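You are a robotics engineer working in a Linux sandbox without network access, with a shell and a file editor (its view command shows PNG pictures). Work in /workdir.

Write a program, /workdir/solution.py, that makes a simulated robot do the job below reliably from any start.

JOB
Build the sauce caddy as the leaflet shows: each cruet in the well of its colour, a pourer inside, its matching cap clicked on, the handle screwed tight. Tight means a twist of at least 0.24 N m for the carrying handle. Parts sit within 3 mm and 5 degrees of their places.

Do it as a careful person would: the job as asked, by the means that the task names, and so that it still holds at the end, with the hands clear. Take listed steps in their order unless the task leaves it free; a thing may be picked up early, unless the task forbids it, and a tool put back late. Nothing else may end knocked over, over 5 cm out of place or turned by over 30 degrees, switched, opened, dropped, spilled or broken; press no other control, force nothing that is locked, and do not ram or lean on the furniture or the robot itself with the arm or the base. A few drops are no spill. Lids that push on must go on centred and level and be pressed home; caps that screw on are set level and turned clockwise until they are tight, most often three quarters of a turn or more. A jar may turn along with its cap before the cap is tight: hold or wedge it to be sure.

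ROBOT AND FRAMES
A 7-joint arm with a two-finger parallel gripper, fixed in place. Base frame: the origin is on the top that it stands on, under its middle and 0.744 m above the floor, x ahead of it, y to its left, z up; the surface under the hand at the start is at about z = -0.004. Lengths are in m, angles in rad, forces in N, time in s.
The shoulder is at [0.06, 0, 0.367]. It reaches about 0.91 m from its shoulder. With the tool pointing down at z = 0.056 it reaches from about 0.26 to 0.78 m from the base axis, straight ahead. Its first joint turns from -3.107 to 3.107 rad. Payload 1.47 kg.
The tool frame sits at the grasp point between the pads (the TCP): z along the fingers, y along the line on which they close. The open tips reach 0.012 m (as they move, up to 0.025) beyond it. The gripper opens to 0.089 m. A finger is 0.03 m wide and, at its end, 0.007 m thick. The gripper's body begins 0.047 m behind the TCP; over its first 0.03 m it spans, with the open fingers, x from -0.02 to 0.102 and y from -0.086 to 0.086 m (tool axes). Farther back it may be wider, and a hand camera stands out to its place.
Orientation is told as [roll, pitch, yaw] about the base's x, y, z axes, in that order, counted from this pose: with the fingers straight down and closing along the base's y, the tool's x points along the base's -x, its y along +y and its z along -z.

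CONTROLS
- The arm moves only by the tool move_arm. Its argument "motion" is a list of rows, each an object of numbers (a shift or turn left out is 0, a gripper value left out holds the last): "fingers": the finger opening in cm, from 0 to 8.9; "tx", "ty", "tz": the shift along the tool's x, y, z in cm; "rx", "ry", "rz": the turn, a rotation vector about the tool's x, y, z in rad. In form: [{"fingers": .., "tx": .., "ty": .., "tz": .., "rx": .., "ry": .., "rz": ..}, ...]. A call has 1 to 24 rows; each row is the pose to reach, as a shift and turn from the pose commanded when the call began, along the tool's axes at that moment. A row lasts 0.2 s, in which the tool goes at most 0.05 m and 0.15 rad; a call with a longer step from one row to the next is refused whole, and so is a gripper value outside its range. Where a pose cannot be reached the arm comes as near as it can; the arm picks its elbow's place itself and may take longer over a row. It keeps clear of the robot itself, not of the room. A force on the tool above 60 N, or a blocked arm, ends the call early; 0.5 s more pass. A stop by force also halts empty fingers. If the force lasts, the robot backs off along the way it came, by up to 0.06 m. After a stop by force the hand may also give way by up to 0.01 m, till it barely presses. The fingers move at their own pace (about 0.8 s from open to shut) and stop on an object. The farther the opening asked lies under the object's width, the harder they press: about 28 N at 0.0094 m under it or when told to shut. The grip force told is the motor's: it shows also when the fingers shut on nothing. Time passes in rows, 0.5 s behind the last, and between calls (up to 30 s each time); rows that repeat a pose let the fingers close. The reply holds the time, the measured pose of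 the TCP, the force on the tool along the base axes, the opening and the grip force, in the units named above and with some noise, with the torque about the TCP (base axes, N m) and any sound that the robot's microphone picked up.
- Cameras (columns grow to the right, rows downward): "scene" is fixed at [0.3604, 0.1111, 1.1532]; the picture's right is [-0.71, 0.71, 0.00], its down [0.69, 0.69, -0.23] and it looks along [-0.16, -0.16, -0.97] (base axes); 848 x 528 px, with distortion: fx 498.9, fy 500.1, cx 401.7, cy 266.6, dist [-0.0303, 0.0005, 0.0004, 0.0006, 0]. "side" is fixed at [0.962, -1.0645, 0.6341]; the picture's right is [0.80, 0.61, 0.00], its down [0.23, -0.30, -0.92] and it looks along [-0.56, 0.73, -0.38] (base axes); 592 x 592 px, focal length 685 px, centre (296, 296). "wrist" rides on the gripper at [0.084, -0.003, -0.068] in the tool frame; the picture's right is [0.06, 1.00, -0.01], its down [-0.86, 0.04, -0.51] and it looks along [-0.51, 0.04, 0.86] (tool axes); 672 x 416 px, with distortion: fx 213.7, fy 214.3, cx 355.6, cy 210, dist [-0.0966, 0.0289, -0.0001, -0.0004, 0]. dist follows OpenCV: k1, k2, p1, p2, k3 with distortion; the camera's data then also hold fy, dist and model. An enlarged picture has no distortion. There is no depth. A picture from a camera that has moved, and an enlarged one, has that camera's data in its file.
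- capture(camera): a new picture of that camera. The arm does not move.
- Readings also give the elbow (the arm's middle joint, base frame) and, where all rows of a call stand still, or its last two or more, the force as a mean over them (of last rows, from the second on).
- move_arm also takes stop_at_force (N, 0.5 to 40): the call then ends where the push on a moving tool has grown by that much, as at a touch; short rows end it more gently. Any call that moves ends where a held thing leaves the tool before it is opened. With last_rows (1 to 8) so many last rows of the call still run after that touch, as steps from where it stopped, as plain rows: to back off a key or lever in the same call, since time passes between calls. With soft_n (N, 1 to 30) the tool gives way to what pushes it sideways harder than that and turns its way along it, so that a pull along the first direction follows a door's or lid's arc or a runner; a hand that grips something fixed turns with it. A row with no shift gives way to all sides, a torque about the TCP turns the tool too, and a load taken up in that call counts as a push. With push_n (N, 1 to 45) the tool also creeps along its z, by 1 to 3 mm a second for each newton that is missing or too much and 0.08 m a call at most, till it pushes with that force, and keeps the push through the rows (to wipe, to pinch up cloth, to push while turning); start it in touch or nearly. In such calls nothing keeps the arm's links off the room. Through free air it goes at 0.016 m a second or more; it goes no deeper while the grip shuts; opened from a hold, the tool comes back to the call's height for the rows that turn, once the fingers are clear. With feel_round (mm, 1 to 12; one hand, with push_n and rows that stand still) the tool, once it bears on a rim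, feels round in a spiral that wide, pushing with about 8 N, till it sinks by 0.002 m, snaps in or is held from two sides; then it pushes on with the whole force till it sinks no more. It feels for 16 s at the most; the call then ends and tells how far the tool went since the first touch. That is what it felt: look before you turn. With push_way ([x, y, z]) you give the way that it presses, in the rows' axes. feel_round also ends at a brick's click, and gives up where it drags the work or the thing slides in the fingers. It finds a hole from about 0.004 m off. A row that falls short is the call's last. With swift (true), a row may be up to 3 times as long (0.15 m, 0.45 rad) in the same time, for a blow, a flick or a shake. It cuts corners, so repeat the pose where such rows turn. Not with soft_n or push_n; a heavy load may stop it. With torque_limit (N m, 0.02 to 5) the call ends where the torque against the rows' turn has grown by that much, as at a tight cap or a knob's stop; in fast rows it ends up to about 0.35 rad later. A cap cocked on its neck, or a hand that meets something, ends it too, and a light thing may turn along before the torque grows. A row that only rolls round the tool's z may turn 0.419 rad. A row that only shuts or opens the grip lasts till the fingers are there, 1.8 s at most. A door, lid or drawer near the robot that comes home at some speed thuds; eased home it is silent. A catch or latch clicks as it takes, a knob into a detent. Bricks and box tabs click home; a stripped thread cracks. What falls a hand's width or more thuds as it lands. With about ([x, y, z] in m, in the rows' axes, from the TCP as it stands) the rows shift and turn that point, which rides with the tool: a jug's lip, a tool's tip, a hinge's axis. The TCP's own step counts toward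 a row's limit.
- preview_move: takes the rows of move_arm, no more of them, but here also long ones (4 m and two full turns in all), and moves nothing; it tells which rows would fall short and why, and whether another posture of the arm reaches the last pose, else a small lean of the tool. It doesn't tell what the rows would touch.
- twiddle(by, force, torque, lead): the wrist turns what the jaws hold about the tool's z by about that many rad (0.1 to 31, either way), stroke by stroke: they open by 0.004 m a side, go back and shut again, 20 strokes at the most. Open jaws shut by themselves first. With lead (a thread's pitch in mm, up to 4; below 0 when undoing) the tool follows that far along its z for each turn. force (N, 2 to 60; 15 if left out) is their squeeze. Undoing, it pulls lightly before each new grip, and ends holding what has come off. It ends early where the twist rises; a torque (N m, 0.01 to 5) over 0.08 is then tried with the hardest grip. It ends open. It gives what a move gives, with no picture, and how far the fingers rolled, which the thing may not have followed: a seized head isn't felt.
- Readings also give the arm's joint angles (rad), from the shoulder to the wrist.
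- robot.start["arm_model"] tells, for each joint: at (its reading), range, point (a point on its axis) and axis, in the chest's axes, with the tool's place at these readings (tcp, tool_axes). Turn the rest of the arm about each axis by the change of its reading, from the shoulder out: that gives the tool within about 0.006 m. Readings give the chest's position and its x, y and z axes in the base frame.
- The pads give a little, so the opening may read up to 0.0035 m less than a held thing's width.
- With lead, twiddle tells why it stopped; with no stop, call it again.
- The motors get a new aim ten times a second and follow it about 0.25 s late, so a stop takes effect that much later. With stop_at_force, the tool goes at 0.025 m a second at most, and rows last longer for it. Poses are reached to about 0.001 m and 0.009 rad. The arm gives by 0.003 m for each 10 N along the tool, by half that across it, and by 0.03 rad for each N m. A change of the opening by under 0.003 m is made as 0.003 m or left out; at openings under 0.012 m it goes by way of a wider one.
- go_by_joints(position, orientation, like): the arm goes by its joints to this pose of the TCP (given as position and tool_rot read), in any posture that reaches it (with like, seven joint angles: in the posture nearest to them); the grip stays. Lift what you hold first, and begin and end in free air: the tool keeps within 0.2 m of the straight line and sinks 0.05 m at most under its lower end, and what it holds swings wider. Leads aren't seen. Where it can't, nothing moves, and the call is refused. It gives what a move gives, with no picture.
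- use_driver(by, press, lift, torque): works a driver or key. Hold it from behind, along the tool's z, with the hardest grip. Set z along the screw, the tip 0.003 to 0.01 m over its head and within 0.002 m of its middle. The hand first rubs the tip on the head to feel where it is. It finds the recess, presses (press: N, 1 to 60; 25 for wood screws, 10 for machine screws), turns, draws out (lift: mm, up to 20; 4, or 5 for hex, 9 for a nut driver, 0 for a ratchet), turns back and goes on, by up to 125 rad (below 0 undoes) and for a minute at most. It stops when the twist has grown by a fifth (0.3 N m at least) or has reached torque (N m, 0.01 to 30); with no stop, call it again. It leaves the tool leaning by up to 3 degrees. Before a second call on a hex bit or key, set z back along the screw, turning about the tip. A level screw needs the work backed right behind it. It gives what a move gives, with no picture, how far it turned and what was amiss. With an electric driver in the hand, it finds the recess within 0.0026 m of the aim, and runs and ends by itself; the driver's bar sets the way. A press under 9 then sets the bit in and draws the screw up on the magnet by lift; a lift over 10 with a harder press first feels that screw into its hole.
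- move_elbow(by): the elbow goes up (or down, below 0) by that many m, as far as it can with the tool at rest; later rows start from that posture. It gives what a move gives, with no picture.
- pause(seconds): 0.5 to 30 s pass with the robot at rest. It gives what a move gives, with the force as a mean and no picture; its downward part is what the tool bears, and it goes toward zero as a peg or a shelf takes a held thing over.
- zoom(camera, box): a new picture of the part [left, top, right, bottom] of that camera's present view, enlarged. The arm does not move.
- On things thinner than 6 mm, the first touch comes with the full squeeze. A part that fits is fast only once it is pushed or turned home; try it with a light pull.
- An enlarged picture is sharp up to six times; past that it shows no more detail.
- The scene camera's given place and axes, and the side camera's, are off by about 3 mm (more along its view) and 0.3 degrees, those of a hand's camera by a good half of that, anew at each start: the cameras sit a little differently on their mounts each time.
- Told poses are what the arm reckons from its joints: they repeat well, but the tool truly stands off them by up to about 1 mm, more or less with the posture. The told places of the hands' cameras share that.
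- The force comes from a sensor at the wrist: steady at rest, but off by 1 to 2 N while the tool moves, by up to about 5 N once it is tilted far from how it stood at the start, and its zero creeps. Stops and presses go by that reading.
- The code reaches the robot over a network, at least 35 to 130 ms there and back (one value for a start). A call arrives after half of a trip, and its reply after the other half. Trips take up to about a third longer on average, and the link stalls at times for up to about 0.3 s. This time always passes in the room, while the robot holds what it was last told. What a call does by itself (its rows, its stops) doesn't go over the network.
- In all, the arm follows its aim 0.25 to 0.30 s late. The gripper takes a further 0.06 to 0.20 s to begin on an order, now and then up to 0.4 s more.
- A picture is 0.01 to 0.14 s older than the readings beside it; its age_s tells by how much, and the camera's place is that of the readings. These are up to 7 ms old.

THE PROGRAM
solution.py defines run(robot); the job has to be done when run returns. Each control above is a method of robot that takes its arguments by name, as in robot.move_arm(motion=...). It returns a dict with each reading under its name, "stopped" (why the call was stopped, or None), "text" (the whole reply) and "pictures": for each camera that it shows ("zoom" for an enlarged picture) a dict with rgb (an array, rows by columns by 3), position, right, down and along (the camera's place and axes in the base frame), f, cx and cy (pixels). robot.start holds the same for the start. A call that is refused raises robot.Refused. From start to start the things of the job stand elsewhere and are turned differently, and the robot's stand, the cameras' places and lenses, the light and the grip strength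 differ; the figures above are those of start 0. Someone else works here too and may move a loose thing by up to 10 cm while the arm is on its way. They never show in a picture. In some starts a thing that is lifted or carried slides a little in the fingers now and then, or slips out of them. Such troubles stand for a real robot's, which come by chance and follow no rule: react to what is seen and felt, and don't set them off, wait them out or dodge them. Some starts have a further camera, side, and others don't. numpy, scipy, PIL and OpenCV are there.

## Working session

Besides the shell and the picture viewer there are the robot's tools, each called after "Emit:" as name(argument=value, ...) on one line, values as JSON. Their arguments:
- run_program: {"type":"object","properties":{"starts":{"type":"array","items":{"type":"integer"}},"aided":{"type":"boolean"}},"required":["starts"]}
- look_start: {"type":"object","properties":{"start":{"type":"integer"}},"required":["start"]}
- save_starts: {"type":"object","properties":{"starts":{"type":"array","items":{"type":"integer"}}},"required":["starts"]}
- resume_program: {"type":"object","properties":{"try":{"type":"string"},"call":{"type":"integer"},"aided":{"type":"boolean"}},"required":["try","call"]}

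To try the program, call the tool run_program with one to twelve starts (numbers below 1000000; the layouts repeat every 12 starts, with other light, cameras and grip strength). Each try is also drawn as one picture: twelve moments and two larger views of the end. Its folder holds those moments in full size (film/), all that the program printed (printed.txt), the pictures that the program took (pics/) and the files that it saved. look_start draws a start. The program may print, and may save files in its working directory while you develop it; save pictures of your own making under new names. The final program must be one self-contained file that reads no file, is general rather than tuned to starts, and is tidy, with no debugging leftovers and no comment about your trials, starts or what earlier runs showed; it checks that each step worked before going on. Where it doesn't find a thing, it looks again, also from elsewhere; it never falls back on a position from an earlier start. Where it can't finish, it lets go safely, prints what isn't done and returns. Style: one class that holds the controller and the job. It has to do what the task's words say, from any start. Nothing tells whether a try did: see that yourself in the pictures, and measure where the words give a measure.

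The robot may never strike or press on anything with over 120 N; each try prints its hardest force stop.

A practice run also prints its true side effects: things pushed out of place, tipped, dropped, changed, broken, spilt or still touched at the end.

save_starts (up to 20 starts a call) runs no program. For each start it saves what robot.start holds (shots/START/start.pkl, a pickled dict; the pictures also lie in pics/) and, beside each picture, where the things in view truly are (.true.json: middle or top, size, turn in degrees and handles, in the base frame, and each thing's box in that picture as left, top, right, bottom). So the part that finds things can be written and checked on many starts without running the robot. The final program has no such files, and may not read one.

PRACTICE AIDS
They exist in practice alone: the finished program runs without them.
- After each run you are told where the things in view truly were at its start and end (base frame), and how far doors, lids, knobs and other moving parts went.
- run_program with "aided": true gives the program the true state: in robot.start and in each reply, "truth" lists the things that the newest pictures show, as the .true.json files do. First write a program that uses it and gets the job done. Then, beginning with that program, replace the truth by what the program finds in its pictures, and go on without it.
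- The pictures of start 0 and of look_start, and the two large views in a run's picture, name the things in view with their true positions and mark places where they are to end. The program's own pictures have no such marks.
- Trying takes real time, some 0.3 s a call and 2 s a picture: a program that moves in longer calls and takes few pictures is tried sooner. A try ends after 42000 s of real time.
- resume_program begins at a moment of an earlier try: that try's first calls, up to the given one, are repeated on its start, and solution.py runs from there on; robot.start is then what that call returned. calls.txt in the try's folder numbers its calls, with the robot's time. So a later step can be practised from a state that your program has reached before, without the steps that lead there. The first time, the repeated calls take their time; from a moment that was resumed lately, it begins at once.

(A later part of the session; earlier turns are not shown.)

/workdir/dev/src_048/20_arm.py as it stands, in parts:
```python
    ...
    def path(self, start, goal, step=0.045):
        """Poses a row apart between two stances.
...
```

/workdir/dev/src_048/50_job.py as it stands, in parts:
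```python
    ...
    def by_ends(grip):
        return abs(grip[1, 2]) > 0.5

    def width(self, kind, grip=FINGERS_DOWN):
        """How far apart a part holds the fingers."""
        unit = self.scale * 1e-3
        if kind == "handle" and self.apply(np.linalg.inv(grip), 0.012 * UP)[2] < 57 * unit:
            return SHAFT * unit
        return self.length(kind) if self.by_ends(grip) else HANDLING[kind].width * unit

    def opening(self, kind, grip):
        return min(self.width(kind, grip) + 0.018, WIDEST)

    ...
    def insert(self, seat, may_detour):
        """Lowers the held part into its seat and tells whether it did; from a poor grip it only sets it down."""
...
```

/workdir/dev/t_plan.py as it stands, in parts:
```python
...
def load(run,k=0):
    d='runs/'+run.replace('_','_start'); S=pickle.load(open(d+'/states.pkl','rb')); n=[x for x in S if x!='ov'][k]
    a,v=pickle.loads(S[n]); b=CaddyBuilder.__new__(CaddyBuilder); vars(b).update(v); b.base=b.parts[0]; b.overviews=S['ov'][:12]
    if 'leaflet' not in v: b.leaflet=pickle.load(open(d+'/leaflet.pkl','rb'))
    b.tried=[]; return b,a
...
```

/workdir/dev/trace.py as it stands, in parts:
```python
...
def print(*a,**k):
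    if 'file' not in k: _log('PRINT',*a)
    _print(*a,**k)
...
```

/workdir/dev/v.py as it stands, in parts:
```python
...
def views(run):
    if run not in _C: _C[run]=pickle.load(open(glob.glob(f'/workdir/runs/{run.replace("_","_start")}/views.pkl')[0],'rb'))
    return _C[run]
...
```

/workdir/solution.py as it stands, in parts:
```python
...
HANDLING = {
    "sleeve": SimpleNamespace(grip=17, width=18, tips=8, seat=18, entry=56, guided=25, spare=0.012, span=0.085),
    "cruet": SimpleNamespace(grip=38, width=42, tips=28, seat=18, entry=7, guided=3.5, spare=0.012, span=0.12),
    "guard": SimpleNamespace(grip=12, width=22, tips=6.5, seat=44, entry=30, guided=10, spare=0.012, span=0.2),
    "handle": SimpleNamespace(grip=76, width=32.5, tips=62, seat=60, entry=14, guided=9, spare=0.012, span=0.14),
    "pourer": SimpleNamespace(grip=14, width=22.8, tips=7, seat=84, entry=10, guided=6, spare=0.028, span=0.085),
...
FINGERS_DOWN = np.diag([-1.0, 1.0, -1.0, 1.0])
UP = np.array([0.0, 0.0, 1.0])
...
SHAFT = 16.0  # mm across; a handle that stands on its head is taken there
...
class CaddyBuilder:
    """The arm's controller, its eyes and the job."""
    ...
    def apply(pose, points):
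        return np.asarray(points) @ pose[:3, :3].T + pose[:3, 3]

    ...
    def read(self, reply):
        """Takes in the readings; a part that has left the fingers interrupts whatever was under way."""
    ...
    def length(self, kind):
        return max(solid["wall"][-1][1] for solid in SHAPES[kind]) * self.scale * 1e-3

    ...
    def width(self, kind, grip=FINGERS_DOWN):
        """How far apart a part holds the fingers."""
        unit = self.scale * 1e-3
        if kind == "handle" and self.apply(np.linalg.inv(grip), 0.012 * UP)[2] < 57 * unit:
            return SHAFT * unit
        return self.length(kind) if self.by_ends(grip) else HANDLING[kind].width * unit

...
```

```bash
cd /workdir && grep -n "self.width(\|self.opening(" src/*.py; cat dev/t_head.py; diff -r dev/src_041 src; python3 - <<'P'
exec(open('/workdir/solution.py').read())
b=CaddyBuilder.__new__(CaddyBuilder); b.scale=1.0
print('width("handle") with the default grip:',b.width("handle"))
P
```

```text
src/20_arm.py:61:            if self.gap < self.width(part.kind, self.grip) - 0.007:
src/50_job.py:15:        return min(self.width(kind, grip) + 0.018, WIDEST)
src/50_job.py:166:            hub = self.apply(part.pose, (spec.tips * unit + self.tip_reach(self.width("guard"))) * UP)
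src/50_job.py:184:            reach = self.tip_reach(self.width(part.kind, np.linalg.inv(poses[0]) @ part.pose))
src/50_job.py:199:            costs.append(self.awkwardness(poses, self.opening(part.kind, grip), part, self.backed))
src/50_job.py:252:        opening = self.opening(part.kind, grip)
src/50_job.py:259:        self.grasp(part, self.width(part.kind, grip))
src/50_job.py:391:        return poses, self.awkwardness(poses, self.width(part.kind) + HANDLING[part.kind].spare, part, self.raised)
src/50_job.py:479:        width, pushes = self.width("handle"), itertools.cycle((9, 9, 16, 3))

def _run(robot):
    b=CaddyBuilder(robot); b.get_ready(); b.measure_base(); b.find_parts()
    for c in COLOURS: _inst(b,'cruet',c)
    h=[p for p in b.parts if p.kind=='handle'][0]; seat=b.seat_of('handle',None)
    def grips(p):
        mid=b.apply(p.pose,.035*UP); along=b.bearing(mid)-np.arctan2(p.pose[1,2],p.pose[0,2])
        P=[b.tool_pose(mid,along+t,-.45)@b.frame((0,0,.006-b.tip_reach(.016))) for t in (0,np.pi)]
        return [[min(P,key=lambda q:b.upright_lean(np.linalg.inv(q)@p.pose))]]
    b.grips=grips; b.setting_lean=lambda p,g:(b.upright_lean(g)+np.pi,np.pi); b.shove=lambda *a:False
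    b.pick(h,seat); b.set_down()
    del b.grips,b.setting_lean,b.shove
    def aim(seat): raise KeyError('got to the seat')
    b.aim=aim
    try: _inst(b,'handle',None)
    except KeyError as e: print(e)
diff -r dev/src_041/10_head.py src/10_head.py
85a86
> SHAFT = 16.0  # mm across; a handle that stands on its head is taken there
diff -r dev/src_041/50_job.py src/50_job.py
9c9,12
<         return self.length(kind) if self.by_ends(grip) else HANDLING[kind].width * self.scale * 1e-3
---
>         unit = self.scale * 1e-3
>         if kind == "handle" and self.apply(np.linalg.inv(grip), 0.012 * UP)[2] < 57 * unit:
>             return SHAFT * unit
>         return self.length(kind) if self.by_ends(grip) else HANDLING[kind].width * unit
170c173
<             ways = [(middle, TWISTS, 0.95, 0.007), (middle, TWISTS, -0.45, -0.002)]
---
>             ways = [(middle, TWISTS, 0.95, 0.007)] + [(middle, TWISTS, -0.45, -0.002)] * (part.kind != "handle")
175c178
<             if self.length(part.kind) < WIDEST - 0.005:
---
>             if part.kind != "handle" and self.length(part.kind) < WIDEST - 0.005:
260,262c263
<             self.go(self.raised(self.tool, 0.06 if self.over_seat(part, seat) else 0.02), 0.01)
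<             self.go(self.backed(self.tool, 0.04), 0.02)
<             self.check_grip(self.look_at(part))
---
>             self.lift(0.06 if self.over_seat(part, seat) else 0.02)
264a266,279
>     def lift(self, rise):
>         """Lifts the gripped part clear; one that slides down to the fingertips is put back for a new grip."""
>         part, rest, grip = self.held, self.held.pose, self.grip
>         self.move(self.raised(self.tool, rise), 0.01)
>         self.move(self.backed(self.tool, 0.04), 0.02)
>         self.check_grip(self.look_at(part))
>         if self.grip[2, 3] - grip[2, 3] > 0.01 and rest[2, 2] > 0.9:
>             pose = self.frame((rest - part.pose)[:3, 3]) @ self.tool
>             self.go(self.raised(pose, 0.01), 0.02, stop_at_force=6)
>             self.move(self.raised(pose, -0.006), 0.002, stop_at_force=4)
>             self.let_go(0.018)
>             part.pose = rest
>             raise InterruptedError(f"the {part.kind} slid in the fingers")
> 
268a284
>             part.lost = part.seat is None
275c291
<         slides = np.array([self.frame(by * part.pose[:3, 2]) for by in np.arange(-0.016, 0.012, 0.0005)])
---
>         slides = np.array([self.frame(by * part.pose[:3, 2]) for by in np.arange(-0.026, 0.012, 0.0005)])
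543c559,561
<         if not (self.held or self.pick(part, seat)):
---
>         if self.held:
>             self.check_grip(self.look_at(part))
>         elif not self.pick(part, seat):
width("handle") with the default grip: 0.016
```

```bash
cd /workdir && python3 - <<'P'
p='src/50_job.py'; s=open(p).read()
a=s.index('    def width(self, kind, grip=FINGERS_DOWN):'); b=s.index('    def opening(')
s=s[:a]+'''    def width(self, kind, grip=None):
        """How far apart a part holds the fingers: in a given grip, or else in its usual one."""
        unit = self.scale * 1e-3
        if grip is not None:
            if self.by_ends(grip):
                return self.length(kind)
            if kind == "handle" and self.apply(np.linalg.inv(grip), 0.012 * UP)[2] < 57 * unit:
                return SHAFT * unit
        return HANDLING[kind].width * unit

'''+s[b:]
open(p,'w').write(s)
P
dev/build.sh final && awk 'length>120' solution.py | wc -l; grep -c "self.log" solution.py; cp solution.py dev/final_049.py; rm -rf dev/src_049 dev/src_048 dev/final_048.py; cp -r src dev/src_049
cat > /tmp/w.py <<'P'
import sys; sys.path.insert(0,'/workdir/dev')
from v import *
b=CaddyBuilder.__new__(CaddyBuilder); b.scale=1.0
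print({k:round(b.width(k)*1e3,1) for k in HANDLING})
for f in sorted(glob.glob('/workdir/runs/04[67]_start*/views.pkl')):
    V=pickle.load(open(f,'rb')); out=[]
    for d in V:
        for k,c,P,h,s in d['parts']:
            if h:
                b.scale=d['scale']; g=np.linalg.inv(d['tool'])@P
                w=b.width(k,g)
                if k=='handle': out.append('%.0f/%.0f@%.0f'%(w*1e3,d['gap']*1e3,b.apply(np.linalg.inv(g),.012*UP)[2]*1e3/b.scale))
                elif abs(w-d['gap'])>.005: out.append('!%s %.0f/%.0f'%(k,w*1e3,d['gap']*1e3))
    print(f.split('/')[-2],*out)
P
python3 /tmp/w.py; sed -n 40,80p src/20_arm.py
```

```text
1692 lines
0
0
{'sleeve': 18.0, 'cruet': 42.0, 'guard': 22.0, 'handle': 32.5, 'pourer': 22.8, 'cap': 32.0}
046_start604800 35/37@80 35/36@80 35/36@80
046_start604801 35/36@80 35/36@80 35/36@80 35/36@80 35/36@80
046_start604804 34/35@81 34/35@82 34/35@82
046_start604809 34/36@78 34/36@79 34/35@81 34/35@81 34/35@81 34/35@80 34/35@79 34/35@79
046_start733334 32/33@81 32/33@80 32/33@80
046_start733335 35/36@80 35/36@80 35/35@81 35/35@81 35/35@81
046_start733336 34/35@81 34/35@81 34/35@81
046_start733337 31/32@80 31/32@80 31/31@82 31/31@82 31/31@82
046_start733338 33/34@80 33/34@80 33/34@81 33/34@81 33/34@81
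046_start733339 33/34@80
047_start604800 17/17@29 17/17@29 17/17@40 17/17@39 35/36@80
047_start733334 16/16@32 16/16@32 16/16@40 16/16@40 32/32@80 32/32@81 32/32@82
047_start733337 15/15@33 15/15@33 15/15@40 15/15@41 31/31@81 31/31@81 31/32@82
047_start733339
        return options[(self.arm_shape(options.T)[1] < SWAY).argmax(1), np.arange(len(stances))]

    def raised(self, pose, by):
        return self.frame(by * UP) @ pose

    def backed(self, pose, by):
        return pose @ self.frame(-by * UP)

    # ------------------------------------------------------------------ the arm

    def read(self, reply):
        """Takes in the readings; a part that has left the fingers interrupts whatever was under way."""
        self.reply, self.gap = reply, reply["grip_width"]
        self.joints, self.force = np.array(reply["joint angles"]), np.array(reply["contact_force"])
        self.knocks += "leant on" in reply["text"]
        self.snapped |= bool(re.search(r"heard:.*(snap|click)", reply["text"]))
        turn = Rotation.from_euler("xyz", reply["tool_rot"]).as_rotvec()
        self.tool = self.frame(reply["position"], turn) @ FINGERS_DOWN
        if self.held:
            part = self.held
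            part.pose = self.tool @ self.grip
            if self.gap < self.width(part.kind, self.grip) - 0.007:
                self.held, part.lost = None, True
                part.pose = self.resting(part.kind, self.middle(part))
                raise InterruptedError(f"the {part.kind} slipped out of the fingers")

    def rows(self, poses, opening=None):
        rows, turn = [], np.zeros(3)
        for step in np.linalg.inv(self.tool) @ np.array(poses):
            short = Rotation.from_matrix(step[:3, :3]).as_rotvec()
            long = short * (1 - 2 * np.pi / max(np.linalg.norm(short), 1e-9))
            turn = short if np.linalg.norm(short - turn) < np.pi else long
            values = np.r_[100 * step[:3, 3], turn].round(6).tolist()
            rows.append(dict(zip(("tx", "ty", "tz", "rx", "ry", "rz"), values)))
            if opening is not None:
                rows[-1]["fingers"] = round(100 * float(np.clip(opening, 0, WIDEST)), 3)
        return rows

    def follow(self, poses, opening=None, **options):
        """Moves through the poses, one a row, and tells whether the tool got to the last."""
        for first in range(0, len(poses), 24):
```

Emit:
run_program(starts=[812352,812353,812354,812355,812356,812357,812358,812359,812360,812361])

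```text
start 812352: the program ran to its end; ended at 1229 s after 797 calls; force stops 0; side effects: none; picture: runs/049_start812352/film.png
truly, at the start (base frame, m): round caddy base middle [0.284, 0.102, 0.036], turned -37.0 degrees; steel sleeve middle [0.2, -0.094, 0.01], turned 53.0 degrees; five-ring guard middle [0.554, -0.08, 0.005], turned -34.0 degrees; white cruet middle [0.433, 0.156, 0.037], turned -173.0 degrees; pourer middle [0.457, -0.282, 0.012], turned 0.0 degrees; black cruet middle [0.194, 0.233, 0.037], turned 27.0 degrees; pourer middle [0.339, -0.179, 0.012], turned 40.0 degrees; yellow cruet middle [0.366, -0.124, 0.037], turned -26.0 degrees; pourer middle [0.144, 0.356, 0.012], turned -15.0 degrees; red cruet middle [0.186, 0.404, 0.037], turned 67.0 degrees; pourer middle [0.238, 0.312, 0.012], turned -26.0 degrees; green cruet middle [0.077, 0.302, 0.037], turned 16.0 degrees; pourer middle [0.207, -0.292, 0.012], turned 141.0 degrees; carrying handle middle [0.408, -0.049, 0.014], turned 32.0 degrees; white cruet cap middle [0.416, -0.19, 0.014], turned -23.0 degrees; black cruet cap middle [0.077, 0.4, 0.014], turned -94.0 degrees
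truly, at the end (base frame, m): round caddy base middle [0.284, 0.101, 0.036], turned -38.0 degrees; steel sleeve middle [0.284, 0.102, 0.03], turned 15.0 degrees; five-ring guard middle [0.289, 0.107, 0.052], turned -38.0 degrees; white cruet middle [0.322, 0.151, 0.057], turned 92.0 degrees; pourer middle [0.322, 0.151, 0.103], turned 6.0 degrees; black cruet middle [0.25, 0.153, 0.057], turned 5.0 degrees; pourer middle [0.283, 0.038, 0.103], turned -66.0 degrees; yellow cruet middle [0.224, 0.084, 0.057], turned -112.0 degrees; red cruet middle [0.284, 0.038, 0.057], turned 97.0 degrees; pourer middle [0.344, 0.08, 0.103], turned 136.0 degrees; green cruet middle [0.344, 0.08, 0.057], turned -5.0 degrees; pourer middle [0.25, 0.153, 0.103], turned 172.0 degrees; carrying handle middle [0.284, 0.101, 0.11], turned -165.0 degrees; white cruet cap middle [0.322, 0.151, 0.107], turned 98.0 degrees; black cruet cap middle [0.25, 0.153, 0.107], turned 3.0 degrees; yellow cruet cap middle [0.224, 0.084, 0.107], turned 22.0 degrees
Trying again: the cruet slid in the fingers.
Trying again: the guard is not where it was.
The caddy is built.

start 812353: the program ran to its end; ended at 1134 s after 716 calls; force stops 0; side effects: none; picture: runs/049_start812353/film.png
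truly, at the start (base frame, m): round caddy base middle [0.363, 0.091, 0.032], turned -50.0 degrees; steel sleeve middle [0.495, -0.138, 0.007], turned -134.0 degrees; five-ring guard middle [0.621, -0.059, 0.001], turned -60.0 degrees; white cruet middle [0.321, 0.263, 0.034], turned 177.0 degrees; pourer middle [0.56, 0.109, 0.008], turned -112.0 degrees; black cruet middle [0.245, 0.322, 0.034], turned -141.0 degrees; pourer middle [0.389, -0.217, 0.008], turned 71.0 degrees; yellow cruet middle [0.041, 0.329, 0.034], turned -116.0 degrees; pourer middle [0.162, 0.48, 0.008], turned 76.0 degrees; red cruet middle [0.248, -0.118, 0.034], turned 139.0 degrees; pourer middle [0.128, 0.388, 0.008], turned 47.0 degrees; green cruet middle [0.234, 0.189, 0.034], turned -74.0 degrees; pourer middle [0.385, 0.261, 0.008], turned -135.0 degrees; carrying handle middle [0.523, -0.346, 0.01], turned 122.0 degrees; white cruet cap middle [0.456, 0.208, 0.01], turned 5.0 degrees; black cruet cap middle [0.32, -0.1, 0.01], turned -34.0 degrees
truly, at the end (base frame, m): round caddy base middle [0.363, 0.091, 0.032], turned -50.0 degrees; steel sleeve middle [0.363, 0.091, 0.026], turned -81.0 degrees; five-ring guard middle [0.368, 0.095, 0.049], turned -51.0 degrees; white cruet middle [0.412, 0.13, 0.053], turned 50.0 degrees; pourer middle [0.349, 0.031, 0.099], turned -91.0 degrees; black cruet middle [0.341, 0.15, 0.053], turned -78.0 degrees; pourer middle [0.3, 0.088, 0.099], turned -81.0 degrees; yellow cruet middle [0.3, 0.087, 0.053], turned 51.0 degrees; pourer middle [0.412, 0.13, 0.099], turned 127.0 degrees; red cruet middle [0.348, 0.031, 0.053], turned 14.0 degrees; pourer middle [0.34, 0.15, 0.099], turned -140.0 degrees; green cruet middle [0.417, 0.059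, 0.053], turned -95.0 degrees; pourer middle [0.417, 0.058, 0.099], turned 38.0 degrees; carrying handle middle [0.363, 0.091, 0.106], turned 176.0 degrees; white cruet cap middle [0.412, 0.13, 0.103], turned -88.0 degrees; black cruet cap middle [0.341, 0.15, 0.103], turned -36.0 degrees
Trying again: the sleeve is not where it was.
The caddy is built.

start 812354: the program ran to its end; ended at 982 s after 693 calls; force stops 0; side effects: none; picture: runs/049_start812354/film.png
truly, at the start (base frame, m): round caddy base middle [0.311, -0.114, 0.036], turned -99.0 degrees; steel sleeve middle [0.435, -0.227, 0.012], turned -29.0 degrees; five-ring guard middle [0.472, -0.394, 0.007], turned -62.0 degrees; white cruet middle [0.328, 0.039, 0.037], turned -116.0 degrees; pourer middle [0.135, -0.48, 0.013], turned -58.0 degrees; black cruet middle [0.399, 0.235, 0.037], turned 7.0 degrees; pourer middle [0.349, 0.101, 0.013], turned -21.0 degrees; yellow cruet middle [0.425, 0.03, 0.037], turned 143.0 degrees; pourer middle [0.236, -0.453, 0.013], turned 144.0 degrees; red cruet middle [0.417, 0.094, 0.037], turned -34.0 degrees; pourer middle [0.195, -0.26, 0.013], turned -170.0 degrees; green cruet middle [0.227, 0.01, 0.037], turned -36.0 degrees; pourer middle [0.25, 0.196, 0.013], turned 74.0 degrees; carrying handle middle [0.25, -0.396, 0.015], turned -30.0 degrees; white cruet cap middle [0.008, -0.341, 0.015], turned -89.0 degrees; black cruet cap middle [0.111, -0.247, 0.015], turned 134.0 degrees
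truly, at the end (base frame, m): round caddy base middle [0.311, -0.117, 0.036], turned -100.0 degrees; steel sleeve middle [0.311, -0.117, 0.03], turned 96.0 degrees; five-ring guard middle [0.315, -0.113, 0.05], turned -29.0 degrees; white cruet middle [0.368, -0.127, 0.054], turned 178.0 degrees; pourer middle [0.368, -0.127, 0.096], turned -87.0 degrees; black cruet middle [0.339, -0.067, 0.054], turned 105.0 degrees; yellow cruet middle [0.272, -0.076, 0.054], turned 178.0 degrees; pourer middle [0.34, -0.067, 0.096], turned -161.0 degrees; red cruet middle [0.26, -0.143, 0.054], turned 24.0 degrees; pourer middle [0.318, -0.174, 0.096], turned 140.0 degrees; green cruet middle [0.318, -0.174, 0.054], turned -117.0 degrees; pourer middle [0.272, -0.076, 0.096], turned 112.0 degrees; carrying handle middle [0.311, -0.117, 0.103], turned 89.0 degrees; white cruet cap middle [0.368, -0.127, 0.1], turned -90.0 degrees; black cruet cap middle [0.339, -0.067, 0.1], turned 79.0 degrees; yellow cruet cap middle [0.272, -0.076, 0.1], turned -136.0 degrees
The caddy is built.

start 812355: the program ran to its end; ended at 1072 s after 708 calls; force stops 0; side effects: none; picture: runs/049_start812355/film.png
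truly, at the start (base frame, m): round caddy base middle [0.279, -0.288, 0.039], turned -84.0 degrees; steel sleeve middle [0.37, -0.455, 0.013], turned 180.0 degrees; five-ring guard middle [0.325, -0.575, 0.008], turned -18.0 degrees; white cruet middle [0.277, 0.015, 0.04], turned -112.0 degrees; pourer middle [0.097, -0.485, 0.015], turned -22.0 degrees; black cruet middle [0.223, -0.105, 0.04], turned -93.0 degrees; pourer middle [0.149, -0.682, 0.015], turned 55.0 degrees; yellow cruet middle [0.397, -0.189, 0.04], turned -25.0 degrees; pourer middle [0.144, -0.377, 0.015], turned -78.0 degrees; red cruet middle [0.153, -0.166, 0.04], turned 153.0 degrees; pourer middle [0.299, -0.069, 0.015], turned -109.0 degrees; green cruet middle [0.443, -0.07, 0.04], turned 15.0 degrees; pourer middle [0.116, -0.255, 0.015], turned 156.0 degrees; carrying handle middle [0.405, -0.358, 0.016], turned -114.0 degrees; white cruet cap middle [0.297, 0.123, 0.017], turned 179.0 degrees; black cruet cap middle [0.141, -0.564, 0.017], turned 141.0 degrees
truly, at the end (base frame, m): round caddy base middle [0.281, -0.286, 0.039], turned -85.0 degrees; steel sleeve middle [0.282, -0.286, 0.032], turned -162.0 degrees; five-ring guard middle [0.288, -0.285, 0.055], turned -84.0 degrees; white cruet middle [0.343, -0.281, 0.059], turned -84.0 degrees; pourer middle [0.296, -0.226, 0.105], turned 45.0 degrees; black cruet middle [0.296, -0.225, 0.059], turned -9.0 degrees; pourer middle [0.343, -0.282, 0.105], turned 3.0 degrees; yellow cruet middle [0.227, -0.254, 0.059], turned 50.0 degrees; pourer middle [0.306, -0.343, 0.105], turned -52.0 degrees; red cruet middle [0.235, -0.328, 0.059], turned 72.0 degrees; pourer middle [0.227, -0.254, 0.105], turned 83.0 degrees; green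 cruet middle [0.306, -0.343, 0.059], turned -159.0 degrees; pourer middle [0.235, -0.328, 0.105], turned 84.0 degrees; carrying handle middle [0.281, -0.286, 0.111], turned 77.0 degrees; white cruet cap middle [0.343, -0.281, 0.109], turned 64.0 degrees; black cruet cap middle [0.296, -0.225, 0.109], turned 171.0 degrees
Trying again: the cap is not where it was.
The caddy is built.

start 812356: the program ran to its end; ended at 1120 s after 733 calls; force stops 0; side effects: none; picture: runs/049_start812356/film.png
truly, at the start (base frame, m): round caddy base middle [0.303, -0.292, 0.03], turned -99.0 degrees; steel sleeve middle [0.089, -0.513, 0.005], turned -5.0 degrees; five-ring guard middle [0.397, -0.59, 0.0], turned 6.0 degrees; white cruet middle [0.251, -0.433, 0.031], turned 65.0 degrees; pourer middle [0.207, -0.558, 0.006], turned -147.0 degrees; black cruet middle [0.275, -0.018, 0.031], turned 98.0 degrees; pourer middle [0.155, -0.204, 0.006], turned 141.0 degrees; yellow cruet middle [0.339, 0.081, 0.031], turned -119.0 degrees; pourer middle [0.413, 0.067, 0.006], turned -86.0 degrees; red cruet middle [0.35, -0.13, 0.031], turned 174.0 degrees; pourer middle [0.371, -0.475, 0.006], turned -15.0 degrees; green cruet middle [0.184, -0.056, 0.031], turned -116.0 degrees; pourer middle [0.144, -0.452, 0.006], turned 26.0 degrees; carrying handle middle [-0.028, -0.569, 0.008], turned 156.0 degrees; white cruet cap middle [0.108, -0.366, 0.008], turned -113.0 degrees; black cruet cap middle [0.423, -0.064, 0.008], turned -51.0 degrees
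truly, at the end (base frame, m): round caddy base middle [0.302, -0.292, 0.03], turned -100.0 degrees; steel sleeve middle [0.303, -0.292, 0.023], turned 38.0 degrees; five-ring guard middle [0.305, -0.287, 0.045], turned -28.0 degrees; white cruet middle [0.362, -0.303, 0.049], turned -10.0 degrees; pourer middle [0.331, -0.238, 0.093], turned -13.0 degrees; black cruet middle [0.331, -0.238, 0.049], turned 146.0 degrees; pourer middle [0.311, -0.351, 0.093], turned 171.0 degrees; yellow cruet middle [0.26, -0.249, 0.049], turned -102.0 degrees; pourer middle [0.361, -0.303, 0.093], turned -4.0 degrees; red cruet middle [0.248, -0.319, 0.049], turned -30.0 degrees; pourer middle [0.248, -0.32, 0.093], turned -138.0 degrees; green cruet middle [0.311, -0.351, 0.049], turned -171.0 degrees; pourer middle [0.261, -0.249, 0.093], turned -87.0 degrees; carrying handle middle [0.302, -0.292, 0.1], turned 65.0 degrees; white cruet cap middle [0.362, -0.303, 0.098], turned 172.0 degrees; black cruet cap middle [0.331, -0.238, 0.098], turned -82.0 degrees
Trying again: the pourer is not where it was.
The caddy is built.

start 812357: the program ran to its end; ended at 1021 s after 714 calls; force stops 0; side effects: none; picture: runs/049_start812357/film.png
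truly, at the start (base frame, m): round caddy base middle [0.29, -0.291, 0.027], turned -87.0 degrees; steel sleeve middle [0.153, -0.375, 0.004], turned 67.0 degrees; five-ring guard middle [0.321, -0.539, -0.001], turned -124.0 degrees; white cruet middle [0.155, -0.292, 0.028], turned -148.0 degrees; pourer middle [0.186, -0.508, 0.005], turned -75.0 degrees; black cruet middle [0.363, 0.145, 0.028], turned 145.0 degrees; pourer middle [0.375, 0.006, 0.005], turned 158.0 degrees; yellow cruet middle [0.426, -0.031, 0.028], turned -126.0 degrees; pourer middle [0.526, 0.124, 0.005], turned -167.0 degrees; red cruet middle [0.378, -0.147, 0.028], turned -89.0 degrees; pourer middle [0.044, -0.472, 0.005], turned 178.0 degrees; green cruet middle [0.516, -0.015, 0.028], turned 5.0 degrees; pourer middle [0.124, -0.514, 0.005], turned -95.0 degrees; carrying handle middle [0.248, -0.417, 0.006], turned 178.0 degrees; white cruet cap middle [0.054, -0.163, 0.007], turned 28.0 degrees; black cruet cap middle [0.427, -0.31, 0.007], turned 23.0 degrees
truly, at the end (base frame, m): round caddy base middle [0.29, -0.291, 0.027], turned -87.0 degrees; steel sleeve middle [0.291, -0.291, 0.021], turned 91.0 degrees; five-ring guard middle [0.286, -0.294, 0.041], turned 129.0 degrees; white cruet middle [0.345, -0.288, 0.045], turned 8.0 degrees; pourer middle [0.31, -0.343, 0.086], turned 165.0 degrees; black cruet middle [0.305, -0.239, 0.045], turned 93.0 degrees; pourer middle [0.305, -0.238, 0.086], turned -71.0 degrees; yellow cruet middle [0.245, -0.261, 0.045], turned 159.0 degrees; pourer middle [0.345, -0.288, 0.086], turned 139.0 degrees; red cruet middle [0.247, -0.326, 0.045], turned 28.0 degrees; pourer middle [0.245, -0.26, 0.086], turned -176.0 degrees; green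 cruet middle [0.31, -0.343, 0.045], turned -166.0 degrees; pourer middle [0.247, -0.326, 0.086], turned -106.0 degrees; carrying handle middle [0.29, -0.291, 0.092], turned -9.0 degrees; white cruet cap middle [0.345, -0.288, 0.089], turned 146.0 degrees; black cruet cap middle [0.305, -0.239, 0.089], turned 54.0 degrees
The caddy is built.

start 812358: the program ran to its end; ended at 1091 s after 736 calls; force stops 0; side effects: none; picture: runs/049_start812358/film.png
truly, at the start (base frame, m): round caddy base middle [0.305, -0.252, 0.03], turned -104.0 degrees; steel sleeve middle [0.39, -0.388, 0.006], turned -179.0 degrees; five-ring guard middle [0.391, -0.528, 0.001], turned 27.0 degrees; white cruet middle [0.32, -0.074, 0.032], turned -45.0 degrees; pourer middle [0.138, -0.23, 0.007], turned -56.0 degrees; black cruet middle [0.404, 0.182, 0.032], turned 98.0 degrees; pourer middle [0.459, -0.279, 0.007], turned -100.0 degrees; yellow cruet middle [0.321, -0.005, 0.032], turned 96.0 degrees; pourer middle [0.234, 0.126, 0.007], turned 84.0 degrees; red cruet middle [0.426, -0.192, 0.032], turned -161.0 degrees; pourer middle [0.086, -0.466, 0.007], turned 122.0 degrees; green cruet middle [0.391, 0.009, 0.032], turned -80.0 degrees; pourer middle [0.328, -0.389, 0.007], turned 110.0 degrees; carrying handle middle [0.039, -0.583, 0.009], turned 105.0 degrees; white cruet cap middle [0.454, -0.021, 0.009], turned 98.0 degrees; black cruet cap middle [0.433, -0.406, 0.009], turned -65.0 degrees
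truly, at the end (base frame, m): round caddy base middle [0.304, -0.25, 0.03], turned -104.0 degrees; steel sleeve middle [0.304, -0.25, 0.024], turned -36.0 degrees; five-ring guard middle [0.301, -0.245, 0.046], turned 40.0 degrees; white cruet middle [0.362, -0.265, 0.05], turned -120.0 degrees; pourer middle [0.267, -0.204, 0.094], turned 116.0 degrees; black cruet middle [0.336, -0.198, 0.05], turned -143.0 degrees; pourer middle [0.25, -0.272, 0.094], turned -122.0 degrees; yellow cruet middle [0.267, -0.205, 0.05], turned 104.0 degrees; pourer middle [0.362, -0.265, 0.094], turned 127.0 degrees; red cruet middle [0.25, -0.273, 0.05], turned -172.0 degrees; pourer middle [0.336, -0.198, 0.094], turned -115.0 degrees; green cruet middle [0.309, -0.309, 0.05], turned -167.0 degrees; pourer middle [0.309, -0.309, 0.094], turned 107.0 degrees; carrying handle middle [0.304, -0.25, 0.1], turned 2.0 degrees; white cruet cap middle [0.362, -0.265, 0.098], turned 144.0 degrees; black cruet cap middle [0.336, -0.198, 0.098], turned -88.0 degrees
The caddy is built.

start 812359: the program ran to its end; ended at 1029 s after 675 calls; force stops 0; side effects: none; picture: runs/049_start812359/film.png
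truly, at the start (base frame, m): round caddy base middle [0.296, -0.285, 0.034], turned -104.0 degrees; steel sleeve middle [0.419, -0.133, 0.01], turned 139.0 degrees; five-ring guard middle [0.39, -0.565, 0.005], turned -89.0 degrees; white cruet middle [0.423, -0.351, 0.035], turned 112.0 degrees; pourer middle [0.21, -0.488, 0.011], turned -75.0 degrees; black cruet middle [0.102, -0.235, 0.035], turned -6.0 degrees; pourer middle [0.168, -0.305, 0.011], turned -140.0 degrees; yellow cruet middle [0.367, 0.143, 0.035], turned -112.0 degrees; pourer middle [0.252, -0.165, 0.011], turned -12.0 degrees; red cruet middle [0.4, 0.017, 0.035], turned -118.0 degrees; pourer middle [0.277, -0.111, 0.011], turned -25.0 degrees; green cruet middle [0.203, -0.037, 0.035], turned -51.0 degrees; pourer middle [0.13, -0.484, 0.011], turned -57.0 degrees; carrying handle middle [0.051, -0.433, 0.013], turned 172.0 degrees; white cruet cap middle [0.134, -0.587, 0.013], turned 4.0 degrees; black cruet cap middle [0.255, -0.529, 0.013], turned 105.0 degrees
truly, at the end (base frame, m): round caddy base middle [0.294, -0.286, 0.034], turned -105.0 degrees; steel sleeve middle [0.294, -0.286, 0.028], turned -116.0 degrees; five-ring guard middle [0.299, -0.287, 0.049], turned -106.0 degrees; white cruet middle [0.35, -0.301, 0.053], turned 152.0 degrees; pourer middle [0.326, -0.237, 0.096], turned 59.0 degrees; black cruet middle [0.326, -0.238, 0.053], turned 107.0 degrees; pourer middle [0.298, -0.345, 0.096], turned -39.0 degrees; yellow cruet middle [0.257, -0.241, 0.053], turned 45.0 degrees; pourer middle [0.24, -0.307, 0.096], turned 102.0 degrees; red cruet middle [0.24, -0.308, 0.053], turned 127.0 degrees; pourer middle [0.257, -0.241, 0.096], turned -36.0 degrees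; green cruet middle [0.298, -0.345, 0.053], turned -109.0 degrees; pourer middle [0.35, -0.301, 0.096], turned -10.0 degrees; carrying handle middle [0.294, -0.286, 0.102], turned -1.0 degrees; white cruet cap middle [0.35, -0.301, 0.1], turned 42.0 degrees; black cruet cap middle [0.326, -0.238, 0.1], turned 150.0 degrees
The caddy is built.

start 812360: the program ran to its end; ended at 1384 s after 1088 calls; force stops 0; side effects: none; picture: runs/049_start812360/film.png
truly, at the start (base frame, m): round caddy base middle [0.261, -0.309, 0.025], turned 111.0 degrees; steel sleeve middle [0.502, -0.052, 0.002], turned 81.0 degrees; five-ring guard middle [0.376, -0.554, -0.002], turned -99.0 degrees; white cruet middle [0.404, -0.115, 0.026], turned -167.0 degrees; pourer middle [0.045, -0.588, 0.004], turned 43.0 degrees; black cruet middle [0.347, -0.117, 0.026], turned 119.0 degrees; pourer middle [0.234, -0.599, 0.004], turned -43.0 degrees; yellow cruet middle [0.242, -0.064, 0.026], turned -107.0 degrees; pourer middle [0.27, 0.015, 0.004], turned 81.0 degrees; red cruet middle [0.082, -0.2, 0.026], turned 26.0 degrees; pourer middle [0.376, 0.033, 0.004], turned 33.0 degrees; green cruet middle [0.342, -0.03, 0.026], turned -49.0 degrees; pourer middle [0.096, -0.262, 0.004], turned -128.0 degrees; carrying handle middle [0.017, -0.485, 0.005], turned -42.0 degrees; white cruet cap middle [0.076, -0.383, 0.006], turned -147.0 degrees; black cruet cap middle [0.116, -0.641, 0.006], turned -7.0 degrees
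truly, at the end (base frame, m): round caddy base middle [0.262, -0.303, 0.025], turned 103.0 degrees; steel sleeve middle [0.262, -0.304, 0.019], turned -141.0 degrees; five-ring guard middle [0.26, -0.298, 0.039], turned 30.0 degrees; white cruet middle [0.209, -0.316, 0.043], turned 69.0 degrees; pourer middle [0.209, -0.316, 0.083], turned -17.0 degrees; black cruet middle [0.258, -0.358, 0.043], turned 149.0 degrees; pourer middle [0.299, -0.261, 0.083], turned 23.0 degrees; yellow cruet middle [0.313, -0.325, 0.043], turned 177.0 degrees; red cruet middle [0.299, -0.262, 0.043], turned 130.0 degrees; green cruet middle [0.235, -0.257, 0.043], turned -92.0 degrees; pourer middle [0.235, -0.257, 0.083], turned -99.0 degrees; carrying handle middle [0.262, -0.303, 0.089], turned 6.0 degrees; white cruet cap middle [0.209, -0.316, 0.087], turned 163.0 degrees; black cruet cap middle [0.258, -0.358, 0.087], turned 14.0 degrees; yellow cruet cap middle [0.313, -0.325, 0.087], turned -52.0 degrees; red cruet cap middle [0.299, -0.262, 0.087], turned 21.0 degrees
Trying again: the hand did not get where it was sent.
Trying again: the hand did not get where it was sent.
Trying again: the hand did not get where it was sent.
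Trying again: the hand did not get where it was sent.
Trying again: the hand did not get where it was sent.
Trying again: the hand did not get where it was sent.
Trying again: the hand did not get where it was sent.
Trying again: the pourer is not where it was.
The caddy is built.

start 812361: the program ran to its end; ended at 1100 s after 748 calls; force stops 0; side effects: none; picture: runs/049_start812361/film.png
truly, at the start (base frame, m): round caddy base middle [0.31, 0.123, 0.038], turned -32.0 degrees; steel sleeve middle [0.158, 0.064, 0.012], turned 101.0 degrees; five-ring guard middle [0.534, -0.042, 0.007], turned -32.0 degrees; white cruet middle [0.27, 0.349, 0.039], turned -29.0 degrees; pourer middle [0.497, -0.255, 0.014], turned 154.0 degrees; black cruet middle [0.178, 0.16, 0.039], turned 105.0 degrees; pourer middle [-0.044, 0.376, 0.014], turned -70.0 degrees; yellow cruet middle [0.17, 0.38, 0.039], turned -46.0 degrees; pourer middle [0.4, -0.171, 0.014], turned -14.0 degrees; red cruet middle [0.214, -0.171, 0.039], turned 69.0 degrees; pourer middle [0.161, 0.433, 0.014], turned 152.0 degrees; green cruet middle [0.157, 0.266, 0.039], turned -118.0 degrees; pourer middle [0.437, 0.204, 0.014], turned -41.0 degrees; carrying handle middle [0.23, -0.055, 0.016], turned -31.0 degrees; white cruet cap middle [0.493, -0.172, 0.016], turned -72.0 degrees; black cruet cap middle [0.211, 0.232, 0.016], turned -75.0 degrees
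truly, at the end (base frame, m): round caddy base middle [0.31, 0.123, 0.038], turned -32.0 degrees; steel sleeve middle [0.309, 0.123, 0.031], turned 121.0 degrees; five-ring guard middle [0.307, 0.128, 0.054], turned 40.0 degrees; white cruet middle [0.342, 0.175, 0.058], turned 120.0 degrees; pourer middle [0.271, 0.17, 0.103], turned -136.0 degrees; black cruet middle [0.271, 0.17, 0.058], turned -158.0 degrees; yellow cruet middle [0.254, 0.1, 0.058], turned 62.0 degrees; pourer middle [0.315, 0.06, 0.103], turned -93.0 degrees; red cruet middle [0.315, 0.061, 0.058], turned -84.0 degrees; green cruet middle [0.37, 0.108, 0.058], turned -118.0 degrees; pourer middle [0.369, 0.108, 0.103], turned 33.0 degrees; carrying handle middle [0.31, 0.123, 0.11], turned -108.0 degrees; white cruet cap middle [0.342, 0.175, 0.107], turned -11.0 degrees; black cruet cap middle [0.271, 0.17, 0.107], turned -89.0 degrees; yellow cruet cap middle [0.254, 0.1, 0.107], turned -100.0 degrees; red cruet cap middle [0.315, 0.061, 0.107], turned -67.0 degrees
Trying again: the hand did not get where it was sent.
Trying again: the handle slipped out of the fingers.
The caddy is built.
```

```bash
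cd /workdir && cat dev/ends.py; python3 dev/ends.py 049; sed -n 78,200p src/20_arm.py; ls runs/049_start812360; head -5 runs/049_start812360/calls.txt | cut -c1-300
```

```text
import sys,glob,cv2,numpy as np
ims=[]
for d in sorted(glob.glob(f'runs/{sys.argv[1]}_*')):
    f=cv2.imread(d+'/film.png'); a=cv2.resize(f[f.shape[0]-398:,640:],(640,398))
    z=sorted(glob.glob(d+'/pics/*_zoom.png'),key=lambda p:int(p.split('/')[-1].split('_')[0]))[-2]
    b=cv2.resize(cv2.imread(z),(640,398))
    cv2.putText(b,d.split('start')[1],(8,30),0,1,(0,0,255),2); ims.append(b)
while len(ims)%3: ims.append(ims[0]*0)
cv2.imwrite('/tmp/ends.png',np.vstack([np.hstack(ims[k:k+3]) for k in range(0,len(ims),3)]))
    def follow(self, poses, opening=None, **options):
        """Moves through the poses, one a row, and tells whether the tool got to the last."""
        for first in range(0, len(poses), 24):
            batch = poses[first:first + 24]
            self.read(self.robot.move_arm(motion=self.rows(batch, opening), **options))
            if self.reply["stopped"] or np.linalg.norm((self.tool - batch[-1])[:3] * [0.1, 0.1, 0.1, 1]) > 0.007:
                return False
        return True

    def path(self, start, goal, step=0.045):
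        """Poses a row apart between two stances.

        The hand stands straight while it twists, which keeps the wrist from flipping over,
        and its line bends to keep the wrist off the shoulder.
        """
        straightened = np.array([1, 1, 1, 1, np.clip(1.5 - 3 * abs(goal[3] - start[3]), 0, 1)])
        stances = np.linspace(start * straightened, goal * straightened, 120)
        radii = np.linspace(self.wrist_radius(start), self.wrist_radius(goal), 120)
        stances = np.vstack([start, self.kept_out(stances, np.minimum(radii, 0.21 + 0.36 * stances[:, 2])),
                             self.kept_out(goal[None])])
        steps = np.diff(stances, axis=0)
        turns = np.hypot(np.diff(self.bearing(stances.T)) - steps[:, 3], steps[:, 4]) / np.clip(3 * step, 0.06, 0.13)
        gone = np.r_[0, np.cumsum(np.maximum(np.linalg.norm(steps[:, :3], axis=1) / step, turns))]
        marks = np.linspace(0, gone[-1], int(gone[-1]) + 2)[1:]
        stances = np.column_stack([np.interp(marks, gone, column) for column in stances.T])
        return [self.tool_pose(stance[:3], *stance[3:]) for stance in stances]

    def move(self, goal, step=0.045, opening=None, **options):
        return self.follow(self.path(self.stance(self.tool), self.stance(goal), step), opening, **options)

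    def go(self, goal, step=0.045, opening=None, **options):
        """A move that has to arrive."""
        if not self.move(goal, step, opening, **options):
            self.follow([self.tool] * 3)
            self.blocked()

    def blocked(self):
        """Interrupts the work, and counts heavily against taking the same way again."""
        self.tried += self.tried[-1:] * 15
        raise InterruptedError("the hand did not get where it was sent")

    def roll(self, by, step=0.4, **options):
        """Turns the hand about its own axis, clockwise as seen from behind it."""
        angles = np.linspace(0, by, int(abs(by) / step) + 2)[1:]
        return self.follow([self.tool @ self.frame(turn=angle * UP) for angle in angles], **options)

    def set_fingers(self, opening):
        self.follow([self.tool], opening)

    def press(self, force, give=0.005):
        """Bears straight down in small steps, until the force is reached or something snaps in or gives way."""
        start = self.tool[:3, 3]
        while self.force[2] < force and not self.snapped and start[2] - self.tool[2, 3] < give:
            goal = self.frame([*(start - self.tool[:3, 3] + SIDEWAYS_GIVE * self.force)[:2], -0.002]) @ self.tool
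            if not self.follow([goal]) or self.sprung[2] < -0.03:
                break
            self.sprung += (goal - self.tool)[:3, 3]

    def ease_off(self):
        """Takes back what the arm has given in pressing, so that it doesn't spring when it comes free."""
        sprung, self.sprung = self.sprung, np.zeros(3)
        if sprung.any():
            self.follow([self.frame(-sprung) @ self.tool])

    def crossing(self, start, goal):
        """The path between two stances; a twist that would sweep far out of the work area is made further in."""
        direct = self.path(start, goal, 0.02)
        corners = self.corners(self.hand_boxes(self.gap))
        out = np.maximum([self.beyond_work_area(self.apply(pose, corners)).max() for pose in direct], 0.03)
        stops = [start, goal]
        if (out - np.maximum(np.minimum.accumulate(out), np.minimum.accumulate(out[::-1])[::-1])).max() > 0.015:
            places = np.linspace((start + goal)[:2] / 2, self.base.pose[:2, 3], 12)
            place = places[(self.beyond_work_area(places) < -0.075).argmax()]
            stops[1:1] = self.kept_out(np.array([[*place, max(start[2], goal[2]), stop[3], 0] for stop in stops]))
        return [pose for leg in itertools.pairwise(stops) for pose in self.path(*leg, 0.024 if self.held else 0.04)]

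    def route(self, goal):
        """Up, across and down, no higher than it takes to pass over what stands in the way."""
        points, boxes, floor = self.obstacles(self.held), np.r_[self.hand_boxes(WIDEST), [JAWS]], 0.105
        if self.held:
            load = self.apply(np.linalg.inv(self.tool), self.surface(self.held))
            boxes = np.r_[self.hand_boxes(self.gap), [[load.min(0), load.max(0)]]]
            floor = 0.02 + max(self.length(part.kind) for part in self.parts[1:] if part.seat is None)
        hanging = -min((self.corners(boxes) @ pose[2, :3]).min() for pose in (self.tool, goal))
        start, goal = self.stance(self.tool), self.stance(goal)
        for height in self.table + hanging + np.arange(min(floor, 0.105), 0.26, 0.015):
            begin, end = self.kept_out(np.array([[x, y, max(height, z), *turn] for x, y, z, *turn in (start, goal)]))
            across = self.crossing(begin, end)
            room = self.clearance(across, boxes, points)
            if room.min() > 0.01 and room[2:-3].min(initial=1) > 0.02:
                break
        return [self.path(start, begin), across, self.path(end, goal)]

    def reachable(self, poses):
        keep = np.unique(np.linspace(0, len(poses) - 1, 24).round().astype(int))
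        reply = self.robot.preview_move(motion=self.rows([poses[k] for k in keep]))
        return not re.search(r"would fall short: row", reply["text"])

    def cruise(self, poses, opening=None, **options):
        """Follows poses through free air, keeping the posture, and tells whether the tool got to the last."""
        stances = np.array([self.stance(pose) for pose in poses]).T
        swing = np.cumsum(abs(np.diff(self.bearing(stances))) + 0.25 * abs(self.wrap(np.diff(stances[3]))))
        marks = np.linspace(0, swing.max(initial=0), int(swing.max(initial=0) / 0.5) + 2)[1:-1]
        for stretch in np.split(np.array(poses), np.unique(np.searchsorted(swing, marks)) + 1):
            start = self.stance(self.tool)
            if not self.follow(stretch, opening, **options):
                self.follow(self.path(self.stance(self.tool), start, 0.02)[:2])
                return False
            self.keep_posture()
        return True

    def travel(self, goal, opening=None):
        """Goes over the work to a pose, feeling its way if something unknown may stand there."""
        self.unflip()
        up, across, down = self.route(goal)
        care = {"stop_at_force": 12} if self.doubt(goal[None], self.hand_boxes(self.gap))[0] > 3 else {}
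        if abs(up[-1] - self.tool).max() > 0.005:
            self.go(up[-1], 0.03)
        if not self.cruise(across, opening, **care):
            self.blocked()
        if abs(down[-1] - across[-1]).max() > 0.005:
            self.go(down[-1], 0.03, **care)

calls.txt
film
film.png
pics
printed.txt
solution.py
1 2.5 s move_arm
2 3.7 s go_by_joints
3 5.9 s move_arm
4 8.3 s move_arm
5 9.1 s move_arm
```

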